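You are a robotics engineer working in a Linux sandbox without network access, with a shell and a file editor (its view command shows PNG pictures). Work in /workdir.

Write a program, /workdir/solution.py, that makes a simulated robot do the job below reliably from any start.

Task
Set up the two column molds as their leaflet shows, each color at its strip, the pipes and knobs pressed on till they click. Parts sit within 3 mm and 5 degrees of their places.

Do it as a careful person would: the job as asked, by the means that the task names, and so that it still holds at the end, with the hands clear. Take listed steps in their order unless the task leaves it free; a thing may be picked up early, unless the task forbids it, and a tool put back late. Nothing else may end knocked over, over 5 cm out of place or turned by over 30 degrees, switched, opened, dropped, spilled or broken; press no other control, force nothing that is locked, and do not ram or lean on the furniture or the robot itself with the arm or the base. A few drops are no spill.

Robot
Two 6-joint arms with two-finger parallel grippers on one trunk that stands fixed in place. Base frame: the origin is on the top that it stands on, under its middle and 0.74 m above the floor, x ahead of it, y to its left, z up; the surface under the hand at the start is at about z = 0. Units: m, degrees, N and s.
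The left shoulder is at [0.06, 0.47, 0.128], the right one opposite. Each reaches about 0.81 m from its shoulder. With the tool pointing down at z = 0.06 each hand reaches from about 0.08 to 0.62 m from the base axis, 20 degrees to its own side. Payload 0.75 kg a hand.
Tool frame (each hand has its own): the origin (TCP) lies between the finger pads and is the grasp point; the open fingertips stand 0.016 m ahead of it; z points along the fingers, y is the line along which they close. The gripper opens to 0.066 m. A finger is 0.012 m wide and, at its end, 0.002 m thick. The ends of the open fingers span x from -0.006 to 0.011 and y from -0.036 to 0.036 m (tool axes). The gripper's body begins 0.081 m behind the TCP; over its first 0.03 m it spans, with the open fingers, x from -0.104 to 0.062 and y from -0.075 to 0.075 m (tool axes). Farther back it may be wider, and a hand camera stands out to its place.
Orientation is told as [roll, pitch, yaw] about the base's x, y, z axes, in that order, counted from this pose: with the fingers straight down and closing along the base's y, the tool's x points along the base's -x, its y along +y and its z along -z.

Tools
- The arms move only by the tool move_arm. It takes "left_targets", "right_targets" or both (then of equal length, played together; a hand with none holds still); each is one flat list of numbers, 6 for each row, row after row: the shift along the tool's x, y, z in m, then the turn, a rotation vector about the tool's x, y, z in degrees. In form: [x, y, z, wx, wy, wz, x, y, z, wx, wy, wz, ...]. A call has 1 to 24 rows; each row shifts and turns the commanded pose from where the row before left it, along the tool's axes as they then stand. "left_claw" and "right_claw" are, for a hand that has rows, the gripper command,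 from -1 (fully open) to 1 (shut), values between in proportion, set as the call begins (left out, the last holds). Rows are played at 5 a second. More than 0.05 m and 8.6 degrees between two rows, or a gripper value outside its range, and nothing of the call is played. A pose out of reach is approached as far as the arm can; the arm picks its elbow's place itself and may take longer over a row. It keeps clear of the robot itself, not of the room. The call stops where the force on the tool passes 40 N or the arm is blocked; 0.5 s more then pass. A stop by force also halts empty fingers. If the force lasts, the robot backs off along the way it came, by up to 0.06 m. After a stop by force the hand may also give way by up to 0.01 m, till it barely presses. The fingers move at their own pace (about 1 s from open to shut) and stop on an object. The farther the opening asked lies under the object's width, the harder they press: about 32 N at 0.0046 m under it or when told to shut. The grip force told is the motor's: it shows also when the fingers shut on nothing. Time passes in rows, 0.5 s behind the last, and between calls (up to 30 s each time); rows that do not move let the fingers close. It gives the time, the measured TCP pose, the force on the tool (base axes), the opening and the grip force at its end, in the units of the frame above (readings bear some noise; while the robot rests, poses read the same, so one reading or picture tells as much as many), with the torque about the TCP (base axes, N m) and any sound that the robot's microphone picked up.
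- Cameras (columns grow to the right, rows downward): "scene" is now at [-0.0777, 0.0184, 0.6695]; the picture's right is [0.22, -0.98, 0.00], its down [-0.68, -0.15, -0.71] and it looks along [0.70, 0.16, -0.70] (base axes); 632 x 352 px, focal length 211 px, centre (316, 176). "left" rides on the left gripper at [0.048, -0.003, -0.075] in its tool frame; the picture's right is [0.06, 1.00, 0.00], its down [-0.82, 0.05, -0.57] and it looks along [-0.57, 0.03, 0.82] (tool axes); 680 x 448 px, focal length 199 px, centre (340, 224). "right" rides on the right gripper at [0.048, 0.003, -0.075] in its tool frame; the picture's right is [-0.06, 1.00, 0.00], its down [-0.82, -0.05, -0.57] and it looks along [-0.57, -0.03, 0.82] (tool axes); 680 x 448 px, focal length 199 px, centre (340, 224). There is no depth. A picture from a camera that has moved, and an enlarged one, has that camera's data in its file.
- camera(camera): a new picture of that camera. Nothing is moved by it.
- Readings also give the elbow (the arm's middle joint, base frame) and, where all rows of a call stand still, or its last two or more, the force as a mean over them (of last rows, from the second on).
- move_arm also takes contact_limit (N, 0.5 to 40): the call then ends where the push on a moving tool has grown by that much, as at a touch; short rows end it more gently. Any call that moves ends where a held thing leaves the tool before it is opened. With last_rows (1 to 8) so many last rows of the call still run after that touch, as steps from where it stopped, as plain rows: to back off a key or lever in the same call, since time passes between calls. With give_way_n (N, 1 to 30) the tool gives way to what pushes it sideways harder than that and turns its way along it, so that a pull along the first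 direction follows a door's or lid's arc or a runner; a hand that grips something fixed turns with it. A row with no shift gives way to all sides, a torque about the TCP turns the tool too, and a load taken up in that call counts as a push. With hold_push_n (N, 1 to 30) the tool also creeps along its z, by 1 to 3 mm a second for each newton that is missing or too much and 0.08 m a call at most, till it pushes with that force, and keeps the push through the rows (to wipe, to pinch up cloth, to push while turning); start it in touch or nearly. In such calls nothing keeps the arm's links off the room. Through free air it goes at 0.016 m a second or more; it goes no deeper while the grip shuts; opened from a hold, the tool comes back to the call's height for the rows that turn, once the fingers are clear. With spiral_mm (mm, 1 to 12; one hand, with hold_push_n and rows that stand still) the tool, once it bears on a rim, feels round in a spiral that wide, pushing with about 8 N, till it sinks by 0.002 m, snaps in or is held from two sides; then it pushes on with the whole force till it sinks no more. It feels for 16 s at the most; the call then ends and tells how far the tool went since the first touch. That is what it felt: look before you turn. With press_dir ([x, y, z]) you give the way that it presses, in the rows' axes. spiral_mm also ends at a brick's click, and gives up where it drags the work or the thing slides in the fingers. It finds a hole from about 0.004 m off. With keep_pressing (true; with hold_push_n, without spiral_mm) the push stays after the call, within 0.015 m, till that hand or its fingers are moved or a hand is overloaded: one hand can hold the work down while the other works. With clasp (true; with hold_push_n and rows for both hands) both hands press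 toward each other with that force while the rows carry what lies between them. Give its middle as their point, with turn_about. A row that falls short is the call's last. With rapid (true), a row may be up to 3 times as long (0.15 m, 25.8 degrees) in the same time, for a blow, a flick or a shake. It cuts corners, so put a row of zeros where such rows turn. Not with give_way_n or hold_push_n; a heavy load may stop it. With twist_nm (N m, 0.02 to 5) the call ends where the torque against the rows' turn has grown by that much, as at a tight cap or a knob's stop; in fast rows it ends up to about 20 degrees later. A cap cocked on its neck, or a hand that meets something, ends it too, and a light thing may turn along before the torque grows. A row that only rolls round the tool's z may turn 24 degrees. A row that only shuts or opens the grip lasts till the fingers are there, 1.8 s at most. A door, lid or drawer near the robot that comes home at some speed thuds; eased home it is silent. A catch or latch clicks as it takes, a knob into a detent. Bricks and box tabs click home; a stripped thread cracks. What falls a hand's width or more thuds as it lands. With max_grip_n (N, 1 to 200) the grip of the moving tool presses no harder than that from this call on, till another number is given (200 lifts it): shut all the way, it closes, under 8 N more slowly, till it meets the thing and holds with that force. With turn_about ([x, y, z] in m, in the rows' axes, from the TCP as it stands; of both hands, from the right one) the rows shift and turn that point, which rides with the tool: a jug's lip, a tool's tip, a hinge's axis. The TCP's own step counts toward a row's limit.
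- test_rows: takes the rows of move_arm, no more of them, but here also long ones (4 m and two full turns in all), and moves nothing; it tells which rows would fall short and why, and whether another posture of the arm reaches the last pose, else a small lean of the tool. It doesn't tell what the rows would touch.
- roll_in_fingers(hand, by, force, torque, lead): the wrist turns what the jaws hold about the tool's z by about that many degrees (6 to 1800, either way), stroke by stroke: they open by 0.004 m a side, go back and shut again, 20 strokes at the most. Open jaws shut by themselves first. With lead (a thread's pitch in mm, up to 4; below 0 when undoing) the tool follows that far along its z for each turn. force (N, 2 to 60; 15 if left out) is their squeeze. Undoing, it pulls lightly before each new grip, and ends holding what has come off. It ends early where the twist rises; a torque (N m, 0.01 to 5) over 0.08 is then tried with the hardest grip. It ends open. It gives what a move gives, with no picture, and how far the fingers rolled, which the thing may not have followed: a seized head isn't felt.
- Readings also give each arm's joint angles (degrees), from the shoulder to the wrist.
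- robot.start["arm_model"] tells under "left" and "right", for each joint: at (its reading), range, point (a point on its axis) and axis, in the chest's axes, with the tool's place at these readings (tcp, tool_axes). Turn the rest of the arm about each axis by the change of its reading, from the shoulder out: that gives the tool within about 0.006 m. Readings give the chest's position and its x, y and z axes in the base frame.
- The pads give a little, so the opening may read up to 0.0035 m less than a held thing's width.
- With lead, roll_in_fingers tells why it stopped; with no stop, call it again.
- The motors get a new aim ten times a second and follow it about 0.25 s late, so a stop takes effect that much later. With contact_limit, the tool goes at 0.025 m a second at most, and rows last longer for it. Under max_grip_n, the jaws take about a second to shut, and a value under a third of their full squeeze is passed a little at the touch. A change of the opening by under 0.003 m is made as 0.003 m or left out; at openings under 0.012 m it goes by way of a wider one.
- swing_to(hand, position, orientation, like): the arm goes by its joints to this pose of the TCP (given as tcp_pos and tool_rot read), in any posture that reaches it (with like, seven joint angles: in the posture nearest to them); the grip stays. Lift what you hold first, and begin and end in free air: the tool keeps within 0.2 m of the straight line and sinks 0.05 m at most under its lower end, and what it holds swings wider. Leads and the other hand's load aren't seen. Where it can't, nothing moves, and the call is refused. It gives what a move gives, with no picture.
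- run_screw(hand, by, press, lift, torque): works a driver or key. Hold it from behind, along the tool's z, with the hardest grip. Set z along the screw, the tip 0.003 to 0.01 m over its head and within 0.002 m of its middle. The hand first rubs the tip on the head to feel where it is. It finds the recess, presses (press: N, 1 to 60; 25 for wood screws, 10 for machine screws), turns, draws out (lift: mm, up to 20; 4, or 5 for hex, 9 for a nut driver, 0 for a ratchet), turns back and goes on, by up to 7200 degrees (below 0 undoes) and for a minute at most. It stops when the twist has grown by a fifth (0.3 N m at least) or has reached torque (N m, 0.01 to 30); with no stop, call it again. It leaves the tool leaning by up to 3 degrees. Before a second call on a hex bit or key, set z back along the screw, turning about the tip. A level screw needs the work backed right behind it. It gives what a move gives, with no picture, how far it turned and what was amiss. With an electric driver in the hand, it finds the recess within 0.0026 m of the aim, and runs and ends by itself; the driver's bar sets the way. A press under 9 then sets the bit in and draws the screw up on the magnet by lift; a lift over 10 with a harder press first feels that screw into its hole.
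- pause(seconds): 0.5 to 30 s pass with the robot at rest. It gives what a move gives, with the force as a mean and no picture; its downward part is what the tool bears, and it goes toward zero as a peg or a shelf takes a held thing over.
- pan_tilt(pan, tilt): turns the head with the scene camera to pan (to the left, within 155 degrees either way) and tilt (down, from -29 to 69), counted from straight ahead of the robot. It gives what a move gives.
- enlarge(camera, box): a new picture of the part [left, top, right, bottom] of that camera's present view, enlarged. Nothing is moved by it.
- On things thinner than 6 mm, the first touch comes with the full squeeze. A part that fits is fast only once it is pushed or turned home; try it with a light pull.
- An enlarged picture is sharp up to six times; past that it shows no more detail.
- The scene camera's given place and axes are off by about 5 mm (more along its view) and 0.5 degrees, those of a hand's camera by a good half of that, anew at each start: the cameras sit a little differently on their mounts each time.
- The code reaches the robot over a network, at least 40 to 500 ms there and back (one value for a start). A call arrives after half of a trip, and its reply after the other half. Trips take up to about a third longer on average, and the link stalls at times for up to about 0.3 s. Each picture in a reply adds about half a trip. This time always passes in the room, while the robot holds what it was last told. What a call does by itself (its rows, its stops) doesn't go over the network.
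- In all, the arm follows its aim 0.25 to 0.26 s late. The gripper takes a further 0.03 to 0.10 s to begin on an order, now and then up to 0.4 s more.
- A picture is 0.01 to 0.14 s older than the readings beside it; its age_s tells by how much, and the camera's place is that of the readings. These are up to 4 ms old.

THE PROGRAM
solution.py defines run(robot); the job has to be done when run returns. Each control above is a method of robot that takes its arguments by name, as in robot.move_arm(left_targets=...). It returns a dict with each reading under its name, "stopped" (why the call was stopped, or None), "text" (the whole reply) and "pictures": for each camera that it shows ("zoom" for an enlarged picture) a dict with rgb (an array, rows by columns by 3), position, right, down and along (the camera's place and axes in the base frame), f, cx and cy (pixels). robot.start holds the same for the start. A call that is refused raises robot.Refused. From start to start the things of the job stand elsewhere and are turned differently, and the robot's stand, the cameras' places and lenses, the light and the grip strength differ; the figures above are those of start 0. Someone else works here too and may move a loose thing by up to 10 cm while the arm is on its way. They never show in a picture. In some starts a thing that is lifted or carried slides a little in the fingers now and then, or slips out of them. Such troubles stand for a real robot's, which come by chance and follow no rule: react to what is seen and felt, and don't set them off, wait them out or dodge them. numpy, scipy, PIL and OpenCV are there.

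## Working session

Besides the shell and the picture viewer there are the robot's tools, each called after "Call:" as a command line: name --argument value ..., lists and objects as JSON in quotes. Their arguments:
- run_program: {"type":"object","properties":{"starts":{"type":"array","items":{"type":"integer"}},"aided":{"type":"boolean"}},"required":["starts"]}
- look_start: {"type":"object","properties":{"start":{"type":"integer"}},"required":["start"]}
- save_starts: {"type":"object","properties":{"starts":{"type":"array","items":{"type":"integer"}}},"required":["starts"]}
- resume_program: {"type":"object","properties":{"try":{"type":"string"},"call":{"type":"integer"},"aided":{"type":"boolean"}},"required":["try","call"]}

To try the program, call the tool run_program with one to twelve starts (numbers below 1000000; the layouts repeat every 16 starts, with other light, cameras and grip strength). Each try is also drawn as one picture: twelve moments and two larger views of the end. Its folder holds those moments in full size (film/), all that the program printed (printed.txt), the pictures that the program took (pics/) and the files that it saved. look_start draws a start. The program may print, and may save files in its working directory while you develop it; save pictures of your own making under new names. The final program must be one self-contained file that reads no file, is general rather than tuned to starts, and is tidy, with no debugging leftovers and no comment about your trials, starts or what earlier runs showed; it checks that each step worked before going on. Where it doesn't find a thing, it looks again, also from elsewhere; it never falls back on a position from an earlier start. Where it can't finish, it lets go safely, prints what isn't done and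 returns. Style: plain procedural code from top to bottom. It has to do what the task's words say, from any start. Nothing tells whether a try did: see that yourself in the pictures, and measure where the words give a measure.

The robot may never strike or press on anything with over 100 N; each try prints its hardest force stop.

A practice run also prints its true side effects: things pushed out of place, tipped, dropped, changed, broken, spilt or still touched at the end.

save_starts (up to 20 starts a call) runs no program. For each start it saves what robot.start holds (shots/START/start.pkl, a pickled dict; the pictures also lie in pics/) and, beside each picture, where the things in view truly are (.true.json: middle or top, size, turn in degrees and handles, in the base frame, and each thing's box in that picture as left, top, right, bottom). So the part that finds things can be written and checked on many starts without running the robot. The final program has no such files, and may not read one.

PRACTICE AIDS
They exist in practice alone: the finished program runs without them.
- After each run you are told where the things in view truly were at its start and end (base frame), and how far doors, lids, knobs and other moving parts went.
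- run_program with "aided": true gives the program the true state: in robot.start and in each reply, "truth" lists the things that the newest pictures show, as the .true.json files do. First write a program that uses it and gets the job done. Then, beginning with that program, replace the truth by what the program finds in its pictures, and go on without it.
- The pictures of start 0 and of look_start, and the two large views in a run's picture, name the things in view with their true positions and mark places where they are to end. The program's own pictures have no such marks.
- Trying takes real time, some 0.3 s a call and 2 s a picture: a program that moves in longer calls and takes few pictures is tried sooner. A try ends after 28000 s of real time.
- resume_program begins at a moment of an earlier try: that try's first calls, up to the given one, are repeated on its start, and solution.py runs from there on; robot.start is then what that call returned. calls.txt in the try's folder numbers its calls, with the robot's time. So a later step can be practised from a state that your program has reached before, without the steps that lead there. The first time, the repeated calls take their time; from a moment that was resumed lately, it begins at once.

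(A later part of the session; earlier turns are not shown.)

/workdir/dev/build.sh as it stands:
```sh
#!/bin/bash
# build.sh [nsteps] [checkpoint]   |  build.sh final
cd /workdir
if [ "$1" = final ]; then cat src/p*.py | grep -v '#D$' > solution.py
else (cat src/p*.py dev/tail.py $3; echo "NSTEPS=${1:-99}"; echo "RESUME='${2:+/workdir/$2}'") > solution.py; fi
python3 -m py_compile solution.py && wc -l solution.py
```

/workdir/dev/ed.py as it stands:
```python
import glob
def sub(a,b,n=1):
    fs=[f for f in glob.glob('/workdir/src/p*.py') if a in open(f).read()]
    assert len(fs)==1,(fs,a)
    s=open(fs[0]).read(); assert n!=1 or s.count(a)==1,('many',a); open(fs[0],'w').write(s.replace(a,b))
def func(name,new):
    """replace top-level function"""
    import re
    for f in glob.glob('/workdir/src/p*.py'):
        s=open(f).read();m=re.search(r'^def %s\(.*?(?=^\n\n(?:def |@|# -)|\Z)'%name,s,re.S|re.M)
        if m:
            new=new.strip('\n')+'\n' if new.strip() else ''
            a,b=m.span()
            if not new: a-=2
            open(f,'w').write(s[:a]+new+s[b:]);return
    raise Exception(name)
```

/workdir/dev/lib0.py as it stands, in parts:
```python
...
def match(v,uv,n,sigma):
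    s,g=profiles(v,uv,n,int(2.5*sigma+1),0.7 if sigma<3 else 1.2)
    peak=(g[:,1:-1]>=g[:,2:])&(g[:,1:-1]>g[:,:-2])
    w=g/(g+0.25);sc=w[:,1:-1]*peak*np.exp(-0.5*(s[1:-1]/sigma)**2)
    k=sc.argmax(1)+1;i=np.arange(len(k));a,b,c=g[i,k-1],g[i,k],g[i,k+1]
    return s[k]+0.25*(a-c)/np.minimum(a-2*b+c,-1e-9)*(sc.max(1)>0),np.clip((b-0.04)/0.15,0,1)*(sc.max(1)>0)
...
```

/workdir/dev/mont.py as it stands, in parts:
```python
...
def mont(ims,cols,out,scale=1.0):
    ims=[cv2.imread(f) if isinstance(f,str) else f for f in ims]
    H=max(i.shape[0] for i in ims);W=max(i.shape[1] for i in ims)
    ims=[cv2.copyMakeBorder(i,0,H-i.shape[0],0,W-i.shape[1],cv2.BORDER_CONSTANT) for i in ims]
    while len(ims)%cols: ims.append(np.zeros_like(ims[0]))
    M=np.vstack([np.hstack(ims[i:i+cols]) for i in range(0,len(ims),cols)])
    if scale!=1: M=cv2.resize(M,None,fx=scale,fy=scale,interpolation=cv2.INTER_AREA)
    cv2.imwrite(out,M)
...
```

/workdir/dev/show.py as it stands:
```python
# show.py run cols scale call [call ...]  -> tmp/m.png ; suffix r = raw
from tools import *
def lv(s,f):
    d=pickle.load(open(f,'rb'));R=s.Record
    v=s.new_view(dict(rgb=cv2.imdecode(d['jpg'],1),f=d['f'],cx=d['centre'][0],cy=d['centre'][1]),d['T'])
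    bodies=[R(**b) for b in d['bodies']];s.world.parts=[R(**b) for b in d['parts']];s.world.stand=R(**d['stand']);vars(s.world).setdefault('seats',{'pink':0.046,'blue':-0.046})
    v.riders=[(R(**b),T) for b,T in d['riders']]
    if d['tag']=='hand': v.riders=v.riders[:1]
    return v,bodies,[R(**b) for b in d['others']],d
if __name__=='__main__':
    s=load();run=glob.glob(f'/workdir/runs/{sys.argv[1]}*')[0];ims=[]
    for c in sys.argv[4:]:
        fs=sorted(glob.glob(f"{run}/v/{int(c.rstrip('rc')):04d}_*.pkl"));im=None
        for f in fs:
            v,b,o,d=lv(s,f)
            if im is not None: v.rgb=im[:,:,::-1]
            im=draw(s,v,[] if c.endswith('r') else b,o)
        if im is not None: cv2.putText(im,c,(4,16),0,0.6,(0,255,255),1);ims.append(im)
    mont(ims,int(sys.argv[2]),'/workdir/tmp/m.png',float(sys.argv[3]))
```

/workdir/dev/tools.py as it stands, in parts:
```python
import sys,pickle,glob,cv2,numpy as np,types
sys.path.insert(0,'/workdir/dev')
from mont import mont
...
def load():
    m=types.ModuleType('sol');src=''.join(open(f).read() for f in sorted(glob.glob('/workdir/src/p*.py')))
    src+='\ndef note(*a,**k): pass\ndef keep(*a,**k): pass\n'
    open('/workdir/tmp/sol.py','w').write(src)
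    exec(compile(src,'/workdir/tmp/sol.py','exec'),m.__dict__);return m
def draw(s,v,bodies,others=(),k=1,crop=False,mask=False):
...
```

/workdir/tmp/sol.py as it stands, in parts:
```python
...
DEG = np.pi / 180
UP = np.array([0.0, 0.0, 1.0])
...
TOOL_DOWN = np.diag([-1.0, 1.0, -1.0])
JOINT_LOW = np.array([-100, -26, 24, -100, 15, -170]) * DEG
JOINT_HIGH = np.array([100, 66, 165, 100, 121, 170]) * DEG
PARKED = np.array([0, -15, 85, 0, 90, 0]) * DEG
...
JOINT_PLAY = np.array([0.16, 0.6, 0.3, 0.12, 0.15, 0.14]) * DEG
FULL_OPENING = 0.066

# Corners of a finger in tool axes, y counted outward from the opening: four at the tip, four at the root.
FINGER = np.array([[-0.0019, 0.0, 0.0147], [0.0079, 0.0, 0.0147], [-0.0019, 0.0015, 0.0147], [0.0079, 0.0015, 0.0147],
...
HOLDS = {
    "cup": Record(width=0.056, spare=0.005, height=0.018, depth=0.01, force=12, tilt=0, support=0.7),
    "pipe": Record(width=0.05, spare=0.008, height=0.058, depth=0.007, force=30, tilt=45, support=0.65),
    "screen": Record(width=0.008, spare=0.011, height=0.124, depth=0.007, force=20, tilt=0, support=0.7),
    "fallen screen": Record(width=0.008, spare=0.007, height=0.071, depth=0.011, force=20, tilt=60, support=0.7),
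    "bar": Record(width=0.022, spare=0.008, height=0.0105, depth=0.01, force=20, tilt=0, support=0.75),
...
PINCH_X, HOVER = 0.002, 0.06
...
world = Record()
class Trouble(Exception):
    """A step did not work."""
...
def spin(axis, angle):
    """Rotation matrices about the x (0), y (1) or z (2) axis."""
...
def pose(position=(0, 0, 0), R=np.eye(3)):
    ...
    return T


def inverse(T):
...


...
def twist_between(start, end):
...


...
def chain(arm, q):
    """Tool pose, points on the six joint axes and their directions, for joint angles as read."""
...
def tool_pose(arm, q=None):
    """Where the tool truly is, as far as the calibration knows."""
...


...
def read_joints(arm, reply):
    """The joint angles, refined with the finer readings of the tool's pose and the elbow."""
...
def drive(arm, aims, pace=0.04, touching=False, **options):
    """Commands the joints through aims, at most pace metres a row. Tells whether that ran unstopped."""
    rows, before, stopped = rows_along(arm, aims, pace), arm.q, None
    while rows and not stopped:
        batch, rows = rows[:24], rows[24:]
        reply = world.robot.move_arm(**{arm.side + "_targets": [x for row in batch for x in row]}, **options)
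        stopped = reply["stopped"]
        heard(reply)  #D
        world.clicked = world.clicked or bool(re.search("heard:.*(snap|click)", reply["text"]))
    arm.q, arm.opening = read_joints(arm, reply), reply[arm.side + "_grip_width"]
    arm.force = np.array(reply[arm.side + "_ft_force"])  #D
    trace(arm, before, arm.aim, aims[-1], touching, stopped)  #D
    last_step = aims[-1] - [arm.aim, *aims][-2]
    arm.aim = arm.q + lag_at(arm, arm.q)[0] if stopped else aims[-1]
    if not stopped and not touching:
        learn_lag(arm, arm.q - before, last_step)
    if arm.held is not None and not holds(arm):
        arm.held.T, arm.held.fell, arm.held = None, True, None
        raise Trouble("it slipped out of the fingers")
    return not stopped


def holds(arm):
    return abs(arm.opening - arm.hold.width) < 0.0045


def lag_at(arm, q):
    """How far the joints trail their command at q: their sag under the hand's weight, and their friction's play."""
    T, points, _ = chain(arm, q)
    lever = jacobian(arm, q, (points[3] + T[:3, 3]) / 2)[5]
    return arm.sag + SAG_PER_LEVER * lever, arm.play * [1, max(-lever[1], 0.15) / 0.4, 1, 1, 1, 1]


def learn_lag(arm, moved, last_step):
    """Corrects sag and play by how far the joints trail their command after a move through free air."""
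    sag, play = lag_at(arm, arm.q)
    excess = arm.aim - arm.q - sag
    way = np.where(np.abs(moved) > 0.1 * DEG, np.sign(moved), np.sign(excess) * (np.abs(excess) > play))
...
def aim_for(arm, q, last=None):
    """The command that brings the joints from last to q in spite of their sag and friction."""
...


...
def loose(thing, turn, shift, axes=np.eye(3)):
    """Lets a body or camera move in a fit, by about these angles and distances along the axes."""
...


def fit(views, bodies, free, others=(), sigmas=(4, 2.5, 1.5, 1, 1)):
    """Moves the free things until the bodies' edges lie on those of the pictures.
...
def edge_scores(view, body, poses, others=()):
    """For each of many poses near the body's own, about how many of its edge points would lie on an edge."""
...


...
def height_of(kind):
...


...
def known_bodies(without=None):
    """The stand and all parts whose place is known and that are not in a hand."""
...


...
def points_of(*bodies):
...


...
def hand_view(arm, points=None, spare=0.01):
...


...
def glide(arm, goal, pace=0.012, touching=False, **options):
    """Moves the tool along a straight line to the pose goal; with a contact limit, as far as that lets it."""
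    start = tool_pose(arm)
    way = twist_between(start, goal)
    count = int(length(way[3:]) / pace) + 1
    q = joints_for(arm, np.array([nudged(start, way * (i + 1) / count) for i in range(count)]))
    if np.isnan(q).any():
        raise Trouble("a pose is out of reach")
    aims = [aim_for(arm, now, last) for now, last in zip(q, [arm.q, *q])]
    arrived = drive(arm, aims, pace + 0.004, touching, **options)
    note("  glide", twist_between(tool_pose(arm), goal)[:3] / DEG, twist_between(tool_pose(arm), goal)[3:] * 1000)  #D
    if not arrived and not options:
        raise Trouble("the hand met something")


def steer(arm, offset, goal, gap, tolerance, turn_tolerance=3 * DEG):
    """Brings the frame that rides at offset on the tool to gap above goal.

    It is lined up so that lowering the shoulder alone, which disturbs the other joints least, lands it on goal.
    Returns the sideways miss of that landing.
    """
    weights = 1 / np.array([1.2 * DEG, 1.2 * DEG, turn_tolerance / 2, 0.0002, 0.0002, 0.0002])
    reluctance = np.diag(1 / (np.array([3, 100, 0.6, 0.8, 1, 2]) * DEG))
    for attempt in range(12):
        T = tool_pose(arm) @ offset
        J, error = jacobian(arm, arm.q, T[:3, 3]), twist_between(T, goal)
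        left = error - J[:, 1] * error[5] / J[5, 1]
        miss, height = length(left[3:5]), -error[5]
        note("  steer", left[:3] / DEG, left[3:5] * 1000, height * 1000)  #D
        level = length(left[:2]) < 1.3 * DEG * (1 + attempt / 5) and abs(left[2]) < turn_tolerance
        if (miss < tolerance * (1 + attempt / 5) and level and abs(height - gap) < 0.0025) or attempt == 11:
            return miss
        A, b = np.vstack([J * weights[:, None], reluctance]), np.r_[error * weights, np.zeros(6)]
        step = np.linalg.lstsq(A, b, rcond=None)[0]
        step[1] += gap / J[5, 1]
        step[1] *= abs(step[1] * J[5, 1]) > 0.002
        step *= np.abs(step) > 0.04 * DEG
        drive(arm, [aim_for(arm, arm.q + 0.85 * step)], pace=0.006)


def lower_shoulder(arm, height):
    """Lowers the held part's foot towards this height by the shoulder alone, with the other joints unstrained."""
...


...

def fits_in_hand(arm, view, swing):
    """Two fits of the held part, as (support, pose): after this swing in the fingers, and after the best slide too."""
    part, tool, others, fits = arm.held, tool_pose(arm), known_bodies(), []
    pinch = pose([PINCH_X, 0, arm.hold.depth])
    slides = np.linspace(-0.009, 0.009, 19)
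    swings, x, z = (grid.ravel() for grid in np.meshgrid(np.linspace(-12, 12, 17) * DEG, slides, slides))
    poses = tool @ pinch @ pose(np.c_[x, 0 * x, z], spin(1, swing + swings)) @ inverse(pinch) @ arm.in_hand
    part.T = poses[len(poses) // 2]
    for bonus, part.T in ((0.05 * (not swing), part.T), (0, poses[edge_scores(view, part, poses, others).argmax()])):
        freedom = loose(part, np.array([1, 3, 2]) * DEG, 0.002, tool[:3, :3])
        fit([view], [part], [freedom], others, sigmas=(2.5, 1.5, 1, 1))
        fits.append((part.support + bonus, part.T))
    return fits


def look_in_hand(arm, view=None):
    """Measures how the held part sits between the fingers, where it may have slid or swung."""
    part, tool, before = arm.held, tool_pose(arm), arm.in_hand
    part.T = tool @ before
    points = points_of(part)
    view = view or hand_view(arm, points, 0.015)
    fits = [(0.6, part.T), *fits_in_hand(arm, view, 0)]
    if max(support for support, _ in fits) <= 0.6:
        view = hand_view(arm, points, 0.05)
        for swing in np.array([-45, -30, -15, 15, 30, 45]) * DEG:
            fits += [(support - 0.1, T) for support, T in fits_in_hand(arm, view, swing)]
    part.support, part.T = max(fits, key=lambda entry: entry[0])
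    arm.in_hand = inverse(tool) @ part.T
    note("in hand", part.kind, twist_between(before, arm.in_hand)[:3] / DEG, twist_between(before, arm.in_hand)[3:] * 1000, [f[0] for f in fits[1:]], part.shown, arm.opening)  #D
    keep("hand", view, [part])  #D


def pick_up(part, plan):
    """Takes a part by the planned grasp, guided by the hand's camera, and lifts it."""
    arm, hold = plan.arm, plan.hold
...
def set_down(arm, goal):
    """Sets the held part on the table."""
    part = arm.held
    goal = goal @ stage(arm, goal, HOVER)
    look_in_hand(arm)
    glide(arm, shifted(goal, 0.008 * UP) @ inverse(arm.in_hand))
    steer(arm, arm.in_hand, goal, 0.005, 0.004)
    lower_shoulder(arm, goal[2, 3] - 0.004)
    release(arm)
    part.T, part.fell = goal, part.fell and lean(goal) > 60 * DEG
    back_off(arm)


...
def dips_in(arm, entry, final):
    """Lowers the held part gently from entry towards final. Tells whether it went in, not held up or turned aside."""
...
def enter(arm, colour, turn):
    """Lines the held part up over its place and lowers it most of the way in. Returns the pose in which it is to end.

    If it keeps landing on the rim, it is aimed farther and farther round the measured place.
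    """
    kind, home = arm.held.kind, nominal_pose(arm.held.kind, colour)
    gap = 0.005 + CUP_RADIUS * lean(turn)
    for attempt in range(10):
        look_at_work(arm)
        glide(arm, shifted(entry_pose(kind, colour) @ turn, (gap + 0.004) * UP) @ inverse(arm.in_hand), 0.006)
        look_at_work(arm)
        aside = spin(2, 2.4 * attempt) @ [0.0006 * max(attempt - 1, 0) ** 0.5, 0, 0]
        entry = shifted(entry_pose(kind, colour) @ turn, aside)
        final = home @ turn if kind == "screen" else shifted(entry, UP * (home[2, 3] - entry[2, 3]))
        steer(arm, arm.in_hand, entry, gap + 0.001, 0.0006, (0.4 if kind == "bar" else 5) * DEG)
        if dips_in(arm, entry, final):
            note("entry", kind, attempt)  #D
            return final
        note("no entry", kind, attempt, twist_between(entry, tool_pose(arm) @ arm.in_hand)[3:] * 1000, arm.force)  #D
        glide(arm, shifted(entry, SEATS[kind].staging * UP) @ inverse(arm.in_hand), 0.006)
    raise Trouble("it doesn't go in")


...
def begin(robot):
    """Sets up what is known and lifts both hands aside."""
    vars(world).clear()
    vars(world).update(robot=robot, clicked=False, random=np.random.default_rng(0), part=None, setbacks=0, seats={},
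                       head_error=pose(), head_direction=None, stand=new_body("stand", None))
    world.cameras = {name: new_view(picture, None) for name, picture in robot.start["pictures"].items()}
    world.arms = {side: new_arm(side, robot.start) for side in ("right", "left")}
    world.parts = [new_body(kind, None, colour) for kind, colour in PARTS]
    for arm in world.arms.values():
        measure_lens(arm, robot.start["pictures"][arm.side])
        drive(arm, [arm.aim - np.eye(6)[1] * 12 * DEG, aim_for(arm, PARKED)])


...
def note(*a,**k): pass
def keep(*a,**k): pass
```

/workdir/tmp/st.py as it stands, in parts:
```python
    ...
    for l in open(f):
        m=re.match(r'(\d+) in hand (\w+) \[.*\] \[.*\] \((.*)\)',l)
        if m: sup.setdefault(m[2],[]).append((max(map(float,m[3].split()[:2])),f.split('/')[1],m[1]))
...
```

```bash
cd /workdir/dev; cat > /tmp/e1.py <<'E'
import sys;sys.path.insert(0,'/workdir/dev')
from ed import *
func('fits_in_hand','''
def fits_in_hand(arm, view, swing=0.0, slide=0.0):
    """Two fits of the held part, as (support, pose): swung and slid this far in the fingers, and the best near that."""
    part, tool, others, fits = arm.held, tool_pose(arm), known_bodies(), []
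    pinch, start = pose([PINCH_X, 0, arm.hold.depth]), arm.in_hand @ pose(-slide * UP)
    shifts = np.linspace(-0.009, 0.009, 19)
    swings, x, z = (grid.ravel() for grid in np.meshgrid(np.linspace(-12, 12, 17) * DEG, shifts, shifts))
    poses = tool @ pinch @ pose(np.c_[x, 0 * x, z], spin(1, swing + swings)) @ inverse(pinch) @ start
    part.T = poses[len(poses) // 2]
    for part.T in (part.T, poses[edge_scores(view, part, poses, others).argmax()]):
        freedom = loose(part, np.array([1, 3, 2]) * DEG, 0.002, tool[:3, :3])
        fit([view], [part], [freedom], others, sigmas=(2.5, 1.5, 1, 1))
        fits.append((part.support, part.T))
    return fits
''')
func('look_in_hand','''
def look_in_hand(arm, view=None):
    """Measures how the held part sits between the fingers, where it may have slid or swung."""
    part, tool, before = arm.held, tool_pose(arm), arm.in_hand
    part.T = tool @ before
    points = points_of(part)
    view = view or hand_view(arm, points, 0.015)
    (support, T), moved = fits_in_hand(arm, view)
    fits = [(0.6, tool @ before), (support + 0.05, T), moved]
    if max(support for support, _ in fits) < 0.82:
        view = hand_view(arm, points, 0.05)
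        changes = [(swing * DEG, 0) for swing in (-45, -30, -15, 15, 30, 45)]
        changes += [(0, slide) for slide in np.arange(0.014, height_of(part.kind) - arm.hold.height, 0.012)]
        fits += [(support - 0.1, T) for change in changes for support, T in fits_in_hand(arm, view, *change)]
    part.support, part.T = max(fits, key=lambda entry: entry[0])
    arm.in_hand = inverse(tool) @ part.T
    note("in hand", part.kind, twist_between(before, arm.in_hand)[:3] / DEG, twist_between(before, arm.in_hand)[3:] * 1000, [f[0] for f in fits[1:]], part.shown, arm.opening)  #D
    keep("hand", view, [part])  #D
''')
E
python3 /tmp/e1.py; cat > slide.py <<'E'
# slide.py : replay look_in_hand on stored views
from show import *
import re,time
s=load();R=s.Record;ims=[]
def replay(run,c,log=False):
    run=glob.glob(f'/workdir/runs/{run}*')[0]
    v,b,o,d=lv(s,f'{run}/v/{c:04d}_hand.pkl');part=b[0]
    side=min(d['arms'],key=lambda k:np.linalg.norm(d['arms'][k]['tool'][:3,3]-v.T[:3,3]));A=d['arms'][side]
    s.world.parts=[p if not(p.T is not None and p.kind==part.kind and np.allclose(p.T,part.T)) else part for p in s.world.parts]
    arm=R(held=part,in_hand=A['in_hand'],hold=s.HOLDS[part.kind],opening=0.048);s.world.arms={side:arm}
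    s.tool_pose=lambda a:A['tool'];s.hand_view=lambda *a:v
    out=[];s.note=lambda *a:out.append(a)
    t=time.time();s.look_in_hand(arm);n=out[0]
    print(run[-12:],c,n[1],n[2].round(1),n[3].round(1),np.round(n[4],2) if log else np.round([max(n[4][:2]),max(n[4][2:]+[0])],2),'%.1fs'%(time.time()-t))
    return draw(s,v,[part])
if sys.argv[1]=='low':
    for f in sorted(glob.glob('/workdir/runs/03[24]_*/log.txt')+glob.glob('/workdir/runs/040*/log.txt')):
        for l in open(f):
            m=re.match(r'(\d+) in hand (\w+) \[.*\] \[.*\] \((.*)\)',l)
            if m and max(map(float,m[3].split()[:2]))<0.86: replay(f.split('/')[3],int(m[1]))
else:
    for a in sys.argv[1:]:
        r,c=a.split(':');ims.append(replay(r,int(c),True))
    mont(ims,2,'/workdir/tmp/m.png',0.8)
E
python3 slide.py 040_start147:162 040_start147:164 040_start147:166 040_start147:181 031_start103:139 031_start104:172; python3 slide.py low
```

```text
040_start147 162 pipe [ 0.  -0.3  0. ] [-20.1   0.1  15.6] [0.71 0.69 0.32 0.44 0.2  0.38 0.3  0.49 0.45 0.55 0.42 0.5  0.49 0.47 0.57 0.84 0.84 0.84 0.55 0.84] 0.9s
040_start147 164 pipe [-0.1 -0.4 -0.3] [-20.5   0.4  15.8] [0.75 0.69 0.45 0.34 0.31 0.51 0.42 0.55 0.48 0.72 0.64 0.72 0.6  0.67 0.57 0.84 0.84 0.78 0.66 0.85] 0.9s
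040_start147 166 pipe [ 0.  -1.3  0.1] [-21.1   0.1  14.9] [0.77 0.66 0.41 0.44 0.35 0.37 0.39 0.57 0.47 0.72 0.67 0.72 0.56 0.64 0.61 0.84 0.77 0.78 0.61 0.84] 0.9s
040_start147 181 pipe [-0.  -0.4 -0.2] [-9.7  0.4  6.1] [0.76 0.76 0.4  0.3  0.35 0.6  0.36 0.7  0.42 0.6  0.63 0.73 0.51 0.72 0.74 0.71 0.61 0.72 0.66 0.65] 0.8s
031_start103 139 pipe [ 0. -0.  0.] [0. 0. 0.] [0.4  0.35 0.26 0.26 0.12 0.16 0.15 0.27 0.32 0.25 0.3  0.46 0.35 0.41 0.22 0.49 0.36 0.43 0.34 0.47] 0.9s
031_start104 172 pipe [ 0.  27.1  0. ] [10.   0.1 12.7] [0.45 0.46 0.48 0.6  0.3  0.33 0.36 0.33 0.37 0.63 0.45 0.56 0.55 0.5  0.53 0.44 0.5  0.46 0.37 0.41] 0.8s
032_start119 126 pipe [0.1 1.2 0.6] [-0.1 -0.6  0. ] [0.81 0.65] 0.9s
032_start119 129 pipe [0.1 1.5 0.7] [-0.2 -0.8  0.8] [0.85 0.  ] 0.1s
032_start119 131 pipe [0.  0.  0.1] [ 0.1 -0.1  0. ] [0.86 0.  ] 0.1s
034_start113 149 pipe [-0.  -0.3 -0.1] [-0.2  0.2 -0.6] [0.88 0.  ] 0.1s
034_start115 147 pipe [-0.   0.  -0.1] [ 0.   0.1 -0. ] [0.86 0.  ] 0.1s
034_start124 113 pipe [-0. -0. -0.] [-0.  0. -0.] [0.85 0.  ] 0.1s
034_start124 115 pipe [-0.  0. -0.] [0.  0.  0.1] [0.81 0.61] 0.9s
034_start124 119 pipe [-0.  -0.  -0.1] [-0.   0.1 -0.1] [0.85 0.  ] 0.1s
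034_start124 148 pipe [ 0.  -0.1  0.1] [-0.2 -0.   0.1] [0.84 0.  ] 0.1s
034_start124 150 pipe [0.  0.1 0.1] [ 0.1 -0.1  0.2] [0.82 0.  ] 0.2s
034_start124 152 pipe [ 0. -0.  0.] [-0.  -0.  -0.1] [0.81 0.72] 0.9s
034_start126 239 pipe [-0.  -0.4 -0.1] [-0.2  0.2 -0.8] [0.71 0.49] 0.9s
034_start126 242 pipe [-0.1 -0.3 -0.5] [-0.2  0.4 -0.7] [0.71 0.61] 1.0s
034_start126 244 pipe [-0.1  1.4 -0.4] [0.4 0.4 0.2] [0.76 0.51] 0.9s
034_start126 252 pipe [-0.2  3.2 -1.3] [1.4 1.3 2.7] [0.84 0.  ] 0.1s
040_start128 161 pipe [-0.   0.1 -0.1] [0.1 0.1 0.2] [0.87 0.  ] 0.1s
040_start132 125 pipe [-0.  -0.4 -0.1] [ 0.7  0.1 -0.5] [0.86 0.  ] 0.1s
040_start142 165 pipe [-0.  -0.1 -0. ] [-0.  0.  0.] [0.88 0.  ] 0.1s
040_start142 200 pipe [0. 0. 0.] [-0.  -0.1  0. ] [0.87 0.  ] 0.1s
040_start143 399 bar [-0.9  1.9 -0.1] [-0.5 -0.1  0.2] [0.68 0.57] 1.1s
040_start143 408 bar [-0.1 32.6  0. ] [-12.7   0.5 -21.2] [0.76 0.86] 0.9s
040_start147 162 pipe [ 0.  -0.3  0. ] [-20.1   0.1  15.6] [0.71 0.84] 0.9s
040_start147 164 pipe [-0.1 -0.4 -0.3] [-20.5   0.4  15.8] [0.75 0.85] 0.9s
040_start147 166 pipe [ 0.  -1.3  0.1] [-21.1   0.1  14.9] [0.77 0.84] 0.9s
040_start147 181 pipe [-0.  -0.4 -0.2] [-9.7  0.4  6.1] [0.76 0.74] 0.8s
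040_start147 183 pipe [ 0.  -1.1  0. ] [-2.7 -0.1 -0.1] [0.92 0.  ] 0.1s
```

View /workdir/tmp/m.png

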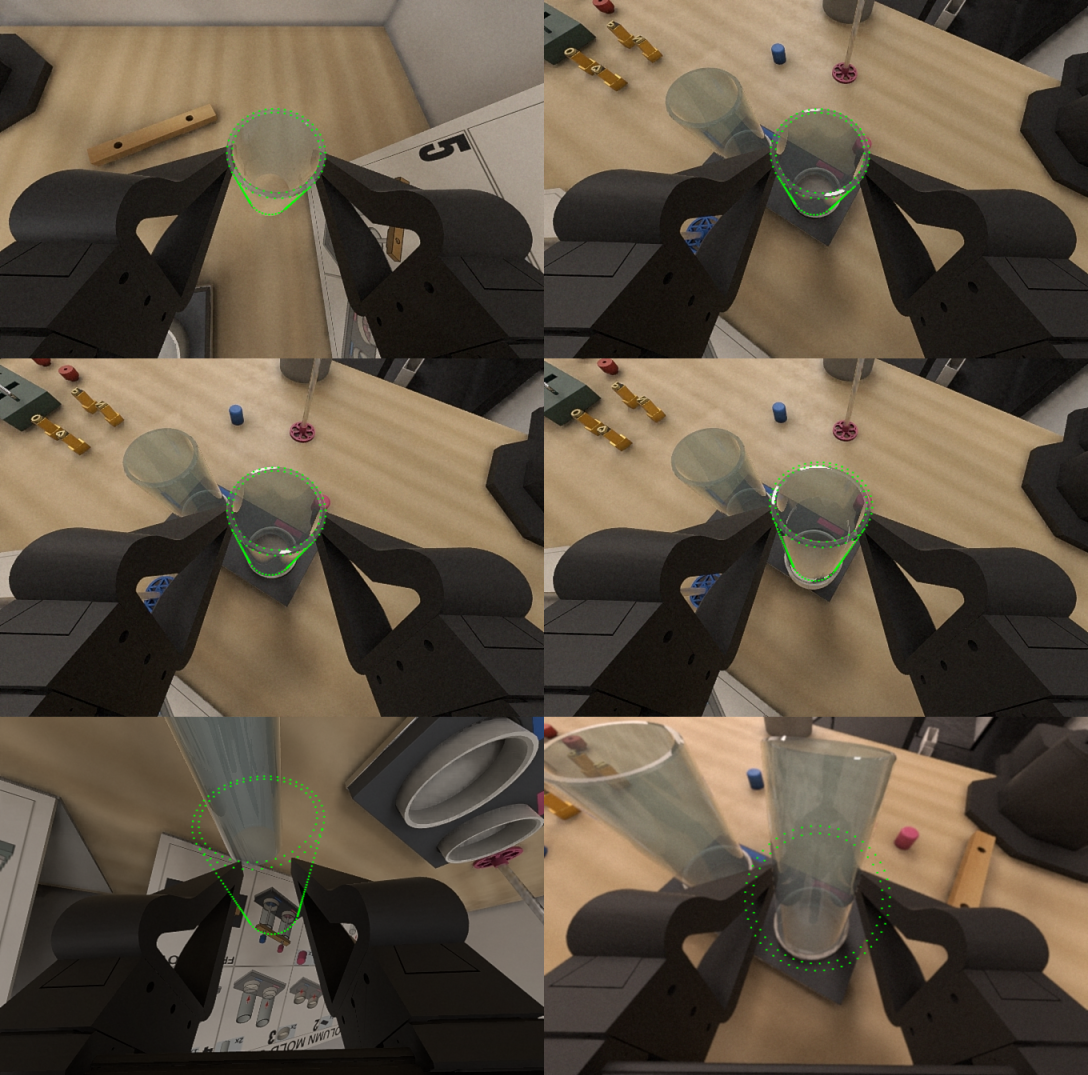

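```bash
cd /workdir/dev; awk '$1>=165 && $1<=190' ../runs/031_start104/log.txt | grep -E "in hand|gripped|plan|travel" | cut -c1-200; ls ../runs/031_start104/v | grep hand | sed -n '8,24p' | tr '\n' ' '; cat > slide2.py <<'E'
from show import *
s=load();R=s.Record;ims=[]
run=glob.glob(f'/workdir/runs/031_start104*')[0]
for c in (172,175):
    v,b,o,d=lv(s,f'{run}/v/{c:04d}_hand.pkl');part=b[0]
    side=min(d['arms'],key=lambda k:np.linalg.norm(d['arms'][k]['tool'][:3,3]-v.T[:3,3]));A=d['arms'][side]
    s.world.parts=[p if not(p.T is not None and p.kind==part.kind and np.allclose(p.T,part.T)) else part for p in s.world.parts]
    arm=R(held=part,in_hand=A['in_hand'],hold=s.HOLDS[part.kind],opening=0.048);s.world.arms={side:arm}
    s.tool_pose=lambda a:A['tool']
    print(A['in_hand'])
    res=[]
    for sw in range(-75,76,15):
        row=[]
        for sl in (-0.03,-0.015,0,0.015,0.03):
            f=max(s.fits_in_hand(arm,v,sw*s.DEG,sl),key=lambda x:x[0]);row.append(f[0]);res.append(f)
        print(sw,np.round(row,2))
    part.T=max(res,key=lambda x:x[0])[1];ims.append(draw(s,v,[part]))
    print(s.twist_between(A['in_hand'],s.inverse(A['tool'])@part.T))
mont(ims,2,'/workdir/tmp/m.png',0.8)
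E
python3 slide2.py
```

```text
172 in hand pipe [0.000 0.000 -0.000] [0.000 0.000 0.000] (0.447 0.458) 155 0.048
175 in hand pipe [-0.000 -0.000 -0.000] [0.000 -0.000 -0.000] (0.437 0.529) 157 0.048
178 in hand pipe [-0.000 0.000 -0.000] [-0.000 -0.000 0.000] (0.418 0.472) 159 0.048
181   travel 2 [-0.060 -0.186 -0.417] [2.9 -1.9 -0.2]
185   travel 1 [0.299 0.489 0.272] [0.092 0.345 0.145]
186 in hand pipe [-0.000 0.000 0.000] [-0.000 -0.000 0.000] (0.456 0.500) 174 0.048
188 in hand pipe [-0.000 -0.000 -0.000] [-0.000 -0.000 0.000] (0.472 0.524) 185 0.048
0095_hand.pkl 0118_hand.pkl 0121_hand.pkl 0123_hand.pkl 0127_hand.pkl 0152_hand.pkl 0154_hand.pkl 0156_hand.pkl 0161_hand.pkl 0172_hand.pkl 0175_hand.pkl 0178_hand.pkl 0186_hand.pkl 0188_hand.pkl 0191_hand.pkl 0198_hand.pkl 0201_hand.pkl [[ 0.487 -0.031  0.873 -0.047]
 [-0.016 -1.    -0.027  0.002]
 [ 0.873 -0.001 -0.487  0.036]
 [ 0.     0.     0.     1.   ]]
-75 [0.58 0.56 0.57 0.49 0.53]
-60 [0.68 0.62 0.68 0.55 0.6 ]
-45 [0.76 0.72 0.7  0.5  0.49]
-30 [0.72 0.75 0.43 0.46 0.48]
-15 [0.59 0.72 0.46 0.53 0.6 ]
0 [0.53 0.6  0.46 0.56 0.56]
15 [0.63 0.55 0.73 0.69 0.51]
30 [0.69 0.74 0.66 0.71 0.51]
45 [0.7  0.7  0.65 0.63 0.51]
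60 [0.72 0.74 0.64 0.64 0.51]
75 [0.64 0.63 0.64 0.62 0.46]
[ 0.001 -0.649  0.004  0.012 -0.001 -0.037]
[[ 0.487 -0.031  0.873 -0.047]
 [-0.016 -1.    -0.027  0.002]
 [ 0.873 -0.001 -0.487  0.036]
 [ 0.     0.     0.     1.   ]]
-75 [0.57 0.55 0.56 0.56 0.52]
-60 [0.61 0.64 0.71 0.6  0.55]
-45 [0.7  0.72 0.65 0.56 0.49]
-30 [0.72 0.72 0.53 0.62 0.54]
-15 [0.67 0.77 0.5  0.62 0.61]
0 [0.57 0.59 0.53 0.65 0.62]
15 [0.6  0.58 0.67 0.66 0.51]
30 [0.65 0.68 0.79 0.7  0.62]
45 [0.63 0.67 0.69 0.62 0.52]
60 [0.7  0.72 0.71 0.65 0.51]
75 [0.71 0.68 0.66 0.63 0.47]
[-0.001  0.741 -0.003  0.024  0.     0.031]
```

View /workdir/tmp/m.png

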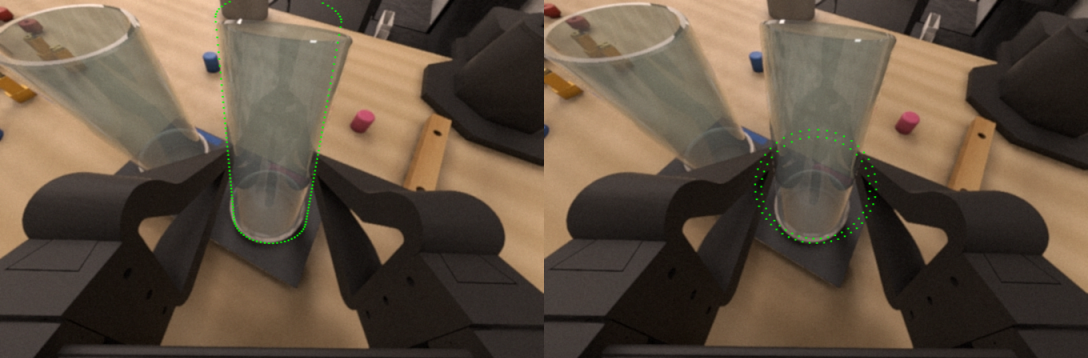

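```bash
cd /workdir/dev; cat > /tmp/e2.py <<'E'
import sys;sys.path.insert(0,'/workdir/dev')
from ed import *
sub('''    """Commands the joints through aims, at most pace metres a row. Tells whether that ran unstopped."""''',
'''    """Commands the joints through aims, at most pace metres a row. Tells whether the hand got there freely."""''')
sub('''    if not stopped and not touching:
        learn_lag(arm, arm.q - before, last_step)
''','''    free = not stopped and reply[arm.side + "_ft_force"][2] < BEARING_FORCE
    if not free and not stopped and not touching: note("MET", arm.force)  #D
    if free and not touching:
        learn_lag(arm, arm.q - before, last_step)
''')
sub('''        raise Trouble("it slipped out of the fingers")
    return not stopped
''','''        raise Trouble("it slipped out of the fingers")
    return free


def swing(arm, q):
    """Moves an arm joint by joint, which unlike rows also works with the elbow about straight."""
    T = chain(arm, q)[0]
    turn = Rotation.from_matrix(T[:3, :3] @ TOOL_DOWN).as_euler("xyz", degrees=True)
    reply = world.robot.swing_to(hand=arm.side, position=T[:3, 3].tolist(), orientation=turn.tolist(),
                                 like=np.insert(q / DEG, 2, 0).tolist())
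    arm.q, arm.aim, arm.sag = read_joints(arm, reply), q, np.zeros(6)
    note("swing", arm.side, q / DEG, (q - arm.q) / DEG, lag_at(arm, q)[0] / DEG, reply["text"][:300])  #D


def rise(arm):
    """Lifts an arm from the shoulder and bends its elbow well."""
    bend = max(45 * DEG - arm.q[2], 0)
    swing(arm, np.clip(arm.q + [0, -12 * DEG - bend / 2, bend, 0, -bend / 2, 0], JOINT_LOW, JOINT_HIGH))
''')
sub("FULL_OPENING = 0.066\n","FULL_OPENING = 0.066\nBEARING_FORCE = 12\n")
sub('''    if not arrived and not options:
        raise Trouble("the hand met something")''','''    if not arrived and not touching:
        raise Trouble("the hand met something")''')
sub('''    Returns the sideways miss of that landing.
''','''    Tells whether the hand stayed free.
''')
sub('''        if (miss < tolerance * (1 + attempt / 5) and level and abs(height - gap) < 0.0025) or attempt == 11:
            return miss
''','''        if miss < tolerance * (1 + attempt / 5) and level and abs(height - gap) < 0.0025:
            break
''')
sub('''    for attempt in range(12):
        T = tool_pose(arm) @ offset''','''    for attempt in range(11):
        T = tool_pose(arm) @ offset''')
sub('''        drive(arm, [aim_for(arm, arm.q + 0.85 * step)], pace=0.006)
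''','''        if not drive(arm, [aim_for(arm, arm.q + 0.85 * step)], pace=0.006):
            return False
    return True
''')
sub('''    steer(arm, arm.in_hand, goal, 0.005, 0.004)
    lower_shoulder(arm, goal[2, 3] - 0.004)
''','''    if steer(arm, arm.in_hand, goal, 0.005, 0.004):
        lower_shoulder(arm, goal[2, 3] - 0.004)
''')
sub('''        steer(arm, arm.in_hand, entry, gap + 0.001, 0.0006, (0.4 if kind == "bar" else 5) * DEG)
        if dips_in(arm, entry, final):
''','''        lined_up = steer(arm, arm.in_hand, entry, gap + 0.001, 0.0006, (0.4 if kind == "bar" else 5) * DEG)
        if lined_up and dips_in(arm, entry, final):
''')
sub('''        drive(arm, [arm.aim - np.eye(6)[1] * 12 * DEG, aim_for(arm, PARKED)])
''','''        rise(arm)
        drive(arm, [aim_for(arm, PARKED)])
''')
E
python3 /tmp/e2.py; cd ..; dev/build.sh 1
```

```text
2048 solution.py
```

Call:
run_program --starts '[137,12]'

```text
start 137: the program ran to its end; ended at 105 s after 68 calls; force stops 0; side effects: none; picture: runs/041_start137/film.png
truly, at the start (base frame, m): pipe end cup middle [0.233, 0.265, 0.012], turned 163.0 degrees; pink flower screen middle [0.202, 0.082, 0.071], turned 5.0 degrees; pipe end cup middle [0.209, -0.029, 0.012], turned 48.0 degrees; blue star screen middle [0.271, -0.124, 0.071], turned -146.0 degrees; wooden guide bar middle [0.417, 0.105, 0.008], turned -70.0 degrees; clear mold pipe middle [0.384, 0.266, 0.025], turned 17.0 degrees; pink pull knob middle [0.235, 0.173, 0.01], turned 92.0 degrees; clear mold pipe middle [0.397, -0.06, 0.025], turned 31.0 degrees; blue pull knob middle [0.115, -0.031, 0.01], turned 178.0 degrees; column mold stand middle [0.315, 0.1, 0.011], turned -90.0 degrees; heart block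 middle [0.325, -0.2, 0.014], turned -93.0 degrees; letter n block middle [0.255, -0.2, 0.014], turned -94.0 degrees; letter o block middle [0.325, -0.255, 0.014], turned -87.0 degrees; letter p block middle [0.255, -0.255, 0.014], turned -85.0 degrees; column mold leaflet middle [0.579, 0.1, 0.133], turned -90.0 degrees; red clamp nut middle [0.22, -0.35, 0.007], turned 0.0 degrees
truly, at the end (base frame, m): pipe end cup middle [0.233, 0.265, 0.012], turned 163.0 degrees; pink flower screen middle [0.202, 0.082, 0.071], turned 5.0 degrees; pipe end cup middle [0.314, 0.055, 0.024], turned 92.0 degrees; blue star screen middle [0.271, -0.124, 0.071], turned -146.0 degrees; wooden guide bar middle [0.417, 0.105, 0.008], turned -70.0 degrees; clear mold pipe middle [0.384, 0.266, 0.025], turned 17.0 degrees; pink pull knob middle [0.235, 0.173, 0.01], turned 92.0 degrees; clear mold pipe middle [0.397, -0.06, 0.025], turned 31.0 degrees; blue pull knob middle [0.115, -0.031, 0.01], turned 178.0 degrees; embosser leaflet middle [0.579, -0.39, 0.133], turned -90.0 degrees; embosser bed middle [0.315, -0.39, 0.022], turned -90.0 degrees; clamp frame middle [0.42, -0.39, 0.005], turned -90.0 degrees; red clamp nut middle [0.22, -0.43, 0.007], turned 0.0 degrees; red clamp nut middle [0.22, -0.35, 0.007], turned 0.0 degrees; letter o block middle [0.325, -0.255, 0.014], turned -87.0 degrees; letter p block middle [0.255, -0.255, 0.014], turned -85.0 degrees
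Both molds are set up.

start 12: the program ran to its end; ended at 110 s after 68 calls; force stops 0; side effects: none; picture: runs/041_start12/film.png
truly, at the start (base frame, m): pipe end cup middle [0.098, 0.219, 0.012], turned 127.0 degrees; pink flower screen middle [0.216, 0.313, 0.071], turned 48.0 degrees; pipe end cup middle [0.134, -0.087, 0.012], turned -50.0 degrees; blue star screen middle [0.205, 0.084, 0.071], turned -115.0 degrees; wooden guide bar middle [0.419, 0.075, 0.008], turned 78.0 degrees; clear mold pipe middle [0.407, 0.287, 0.025], turned -114.0 degrees; pink pull knob middle [0.215, 0.142, 0.01], turned -62.0 degrees; clear mold pipe middle [0.358, -0.122, 0.025], turned -34.0 degrees; blue pull knob middle [0.262, -0.056, 0.01], turned 107.0 degrees; column mold stand middle [0.315, 0.1, 0.011], turned -90.0 degrees; heart block middle [0.325, -0.2, 0.014], turned -93.0 degrees; letter n block middle [0.255, -0.2, 0.014], turned -94.0 degrees; column mold leaflet middle [0.579, 0.1, 0.133], turned -90.0 degrees; letter o block middle [0.325, -0.255, 0.014], turned -87.0 degrees; letter p block middle [0.255, -0.255, 0.014], turned -85.0 degrees; red clamp nut middle [0.22, -0.35, 0.007], turned 0.0 degrees
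truly, at the end (base frame, m): pipe end cup middle [0.098, 0.219, 0.012], turned 127.0 degrees; pink flower screen middle [0.216, 0.313, 0.071], turned 48.0 degrees; pipe end cup middle [0.315, 0.054, 0.024], turned -34.0 degrees; blue star screen middle [0.205, 0.084, 0.071], turned -115.0 degrees; wooden guide bar middle [0.419, 0.075, 0.008], turned 78.0 degrees; clear mold pipe middle [0.407, 0.287, 0.025], turned -114.0 degrees; pink pull knob middle [0.215, 0.142, 0.01], turned -62.0 degrees; clear mold pipe middle [0.358, -0.122, 0.025], turned -34.0 degrees; blue pull knob middle [0.262, -0.056, 0.01], turned 107.0 degrees; embosser leaflet middle [0.579, -0.39, 0.133], turned -90.0 degrees; embosser bed middle [0.315, -0.39, 0.022], turned -90.0 degrees; clamp frame middle [0.42, -0.39, 0.005], turned -90.0 degrees; red clamp nut middle [0.22, -0.43, 0.007], turned 0.0 degrees; red clamp nut middle [0.22, -0.35, 0.007], turned 0.0 degrees; letter o block middle [0.325, -0.255, 0.014], turned -87.0 degrees; letter p block middle [0.255, -0.255, 0.014], turned -85.0 degrees
Both molds are set up.
```

```bash
cd /workdir; for r in runs/041*; do grep -A3 -E "swing" $r/log.txt | cut -c1-420 | head -24; head -5 $r/calls.txt; python3 - $r <<'E'
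import json,sys
for l in open(sys.argv[1]+'/drive.jsonl'):
    d=json.loads(l)
    if d['by'] in('travel','begin'): print(d['call'],d['by'],d['side'],'q',[round(x) for x in d['q']],'lag',[round(a-b,2) for a,b in zip(d['aim'],d['q'])],'sag',[round(x,2) for x in d['sag']])
E
done
```

```text
1 swing right [56.4 21.8 45.0 0.0 102.3 56.2] [0.1 -2.2 0.7 -0.0 -0.7 -0.0] [0.0 -1.2 -0.4 0.0 -0.0 0.0] clock: 1.4
left_tcp_pos: [0.2714, 0.2276, 0.3258]
left_tool_rot: [0.7, 0.5, -0.1]
left_ft_force: [-0.7, 0.0, -1.7]
--
3 swing left [48.9 -15.7 75.5 -0.0 109.2 48.8] [-0.0 -1.0 -0.0 0.1 -0.1 -0.0] [0.00 -0.66 -0.36 -0.00 -0.03 0.00] clock: 6.3
left_tcp_pos: [0.2425, 0.2609, 0.3832]
left_tool_rot: [-7.5, -6.7, 0.4]
left_ft_force: [2.8, -3.6, 3.6]
1 1.4 s swing_to
2 5.0 s move_arm
3 6.3 s swing_to
4 8.7 s move_arm
5 10.2 s pan_tilt
2 begin right q [0, -15, 85, 0, 90, 0] lag [-0.27, -1.26, 0.19, -0.05, -0.27, -0.15] sag [0.0, 0.0, 0.0, 0.0, 0.0, 0.0]
4 begin left q [0, -15, 85, 0, 90, 0] lag [-0.14, -1.03, 0.07, 0.01, -0.39, -0.37] sag [0.0, 0.0, 0.0, 0.0, 0.0, 0.0]
20 travel left q [49, -9, 119, 15, 42, 23] lag [-0.05, -0.19, 0.2, 0.65, -0.54, -0.55] sag [0.0, 0.05, 0.04, -0.03, -0.04, -0.05]
24 travel left q [83, -4, 100, -23, 74, -115] lag [0.17, -0.24, -0.78, -0.39, 0.03, -0.43] sag [-0.04, 0.08, 0.09, 0.07, -0.09, -0.18]
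27 travel left q [19, -2, 111, 51, 65, -142] lag [-0.28, -0.33, 0.04, 0.68, -0.03, -0.16] sag [-0.03, 0.1, 0.07, 0.04, -0.1, -0.2]
31 travel left q [26, -18, 128, 56, 61, 158] lag [0.13, -0.8, -0.1, 0.4, -0.17, 0.31] sag [-0.05, 0.08, 0.07, 0.08, -0.05, -0.17]
33 travel left q [77, 0, 96, -23, 63, 82] lag [0.2, -0.06, -1.35, -0.2, 0.23, -0.43] sag [-0.04, 0.13, 0.05, 0.05, -0.04, -0.1]
36 travel left q [47, -10, 104, 6, 70, -145] lag [-0.01, -1.07, -0.21, 0.02, 0.03, 0.08] sag [-0.03, 0.18, -0.07, 0.06, 0.01, -0.14]
39 travel left q [82, 48, 41, 2, 91, 6] lag [0.17, -0.42, -1.01, -0.35, 0.13, 0.49] sag [0.01, 0.2, -0.09, 0.01, -0.01, -0.07]
50 travel left q [58, 26, 84, 2, 65, -3] lag [-0.09, -1.92, -0.06, -0.05, -0.22, 0.24] sag [-0.01, 0.25, -0.28, 0.01, 0.06, -0.06]
64 travel left q [0, -15, 85, 0, 90, 0] lag [-0.32, -0.97, -0.31, 0.08, 0.49, 0.07] sag [0.02, 0.15, -0.2, 0.03, -0.01, -0.02]
1 swing right [64.5 22.3 45.0 0.0 102.3 64.4] [-0.1 -2.2 1.1 -0.1 -0.7 -0.1] [0.0 -1.2 -0.4 0.0 -0.0 0.0] clock: 1.5
left_tcp_pos: [0.3546, 0.3325, 0.2859]
left_tool_rot: [0.4, 0.6, -0.1]
left_ft_force: [0.3, -0.8, 0.2]
--
3 swing left [25.1 -17.1 84.8 -0.1 101.1 24.9] [-0.1 -1.0 -0.1 -0.1 -0.1 -0.1] [0.00 -0.69 -0.39 -0.00 -0.03 0.00] clock: 6.3
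left_tcp_pos: [0.3209, 0.3474, 0.3447]
left_tool_rot: [-4.3, -9.1, 0.2]
left_ft_force: [3.0, -0.9, 1.9]
1 1.5 s swing_to
2 5.2 s move_arm
3 6.3 s swing_to
4 7.8 s move_arm
5 9.2 s pan_tilt
2 begin right q [0, -15, 85, 0, 90, 0] lag [-0.11, -0.9, -0.22, 0.11, -0.05, -0.26] sag [0.0, 0.0, 0.0, 0.0, 0.0, 0.0]
4 begin left q [0, -15, 85, 0, 90, 0] lag [0.05, -0.19, -0.21, 0.0, -0.27, 0.15] sag [0.0, 0.0, 0.0, 0.0, 0.0, 0.0]
20 travel left q [30, -19, 130, 34, 50, -14] lag [-0.04, -0.94, -0.05, 0.31, -0.18, 0.04] sag [0.04, 0.04, -0.03, 0.0, -0.01, 0.06]
23 travel left q [86, -15, 118, -39, 60, -89] lag [0.18, -0.07, -0.84, -0.62, 0.18, -0.06] sag [-0.01, 0.07, -0.01, 0.0, -0.01, 0.08]
27 travel left q [61, 11, 74, 7, 77, 55] lag [-0.23, -0.2, -1.02, 0.32, 0.02, 0.08] sag [0.01, 0.11, -0.03, -0.05, 0.01, 0.07]
31 travel left q [47, -10, 104, 5, 70, -144] lag [-0.05, -1.17, 0.02, 0.02, -0.25, -0.21] sag [-0.01, 0.14, -0.08, -0.01, -0.01, 0.05]
34 travel left q [26, -18, 128, 56, 61, 158] lag [-0.13, -0.71, -0.35, 0.17, 0.05, 0.52] sag [0.01, 0.16, -0.04, 0.03, -0.02, 0.02]
37 travel left q [18, -2, 111, 51, 65, -142] lag [-0.01, -0.1, -0.75, 0.36, 0.14, -0.08] sag [0.01, 0.21, -0.09, -0.03, 0.03, 0.1]
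40 travel left q [74, 36, 63, -1, 80, -15] lag [0.08, -0.25, -0.9, -0.07, -0.17, 0.34] sag [0.03, 0.23, -0.08, 0.01, 0.02, 0.09]
51 travel left q [60, 26, 84, -2, 64, 16] lag [-0.24, -0.31, -0.03, -0.15, -0.3, 0.08] sag [-0.01, 0.16, -0.05, 0.03, -0.11, 0.08]
64 travel left q [0, -15, 84, 0, 90, 0] lag [-0.16, -1.25, 0.51, -0.03, -0.24, -0.11] sag [-0.01, 0.16, 0.01, -0.05, -0.14, 0.02]
```

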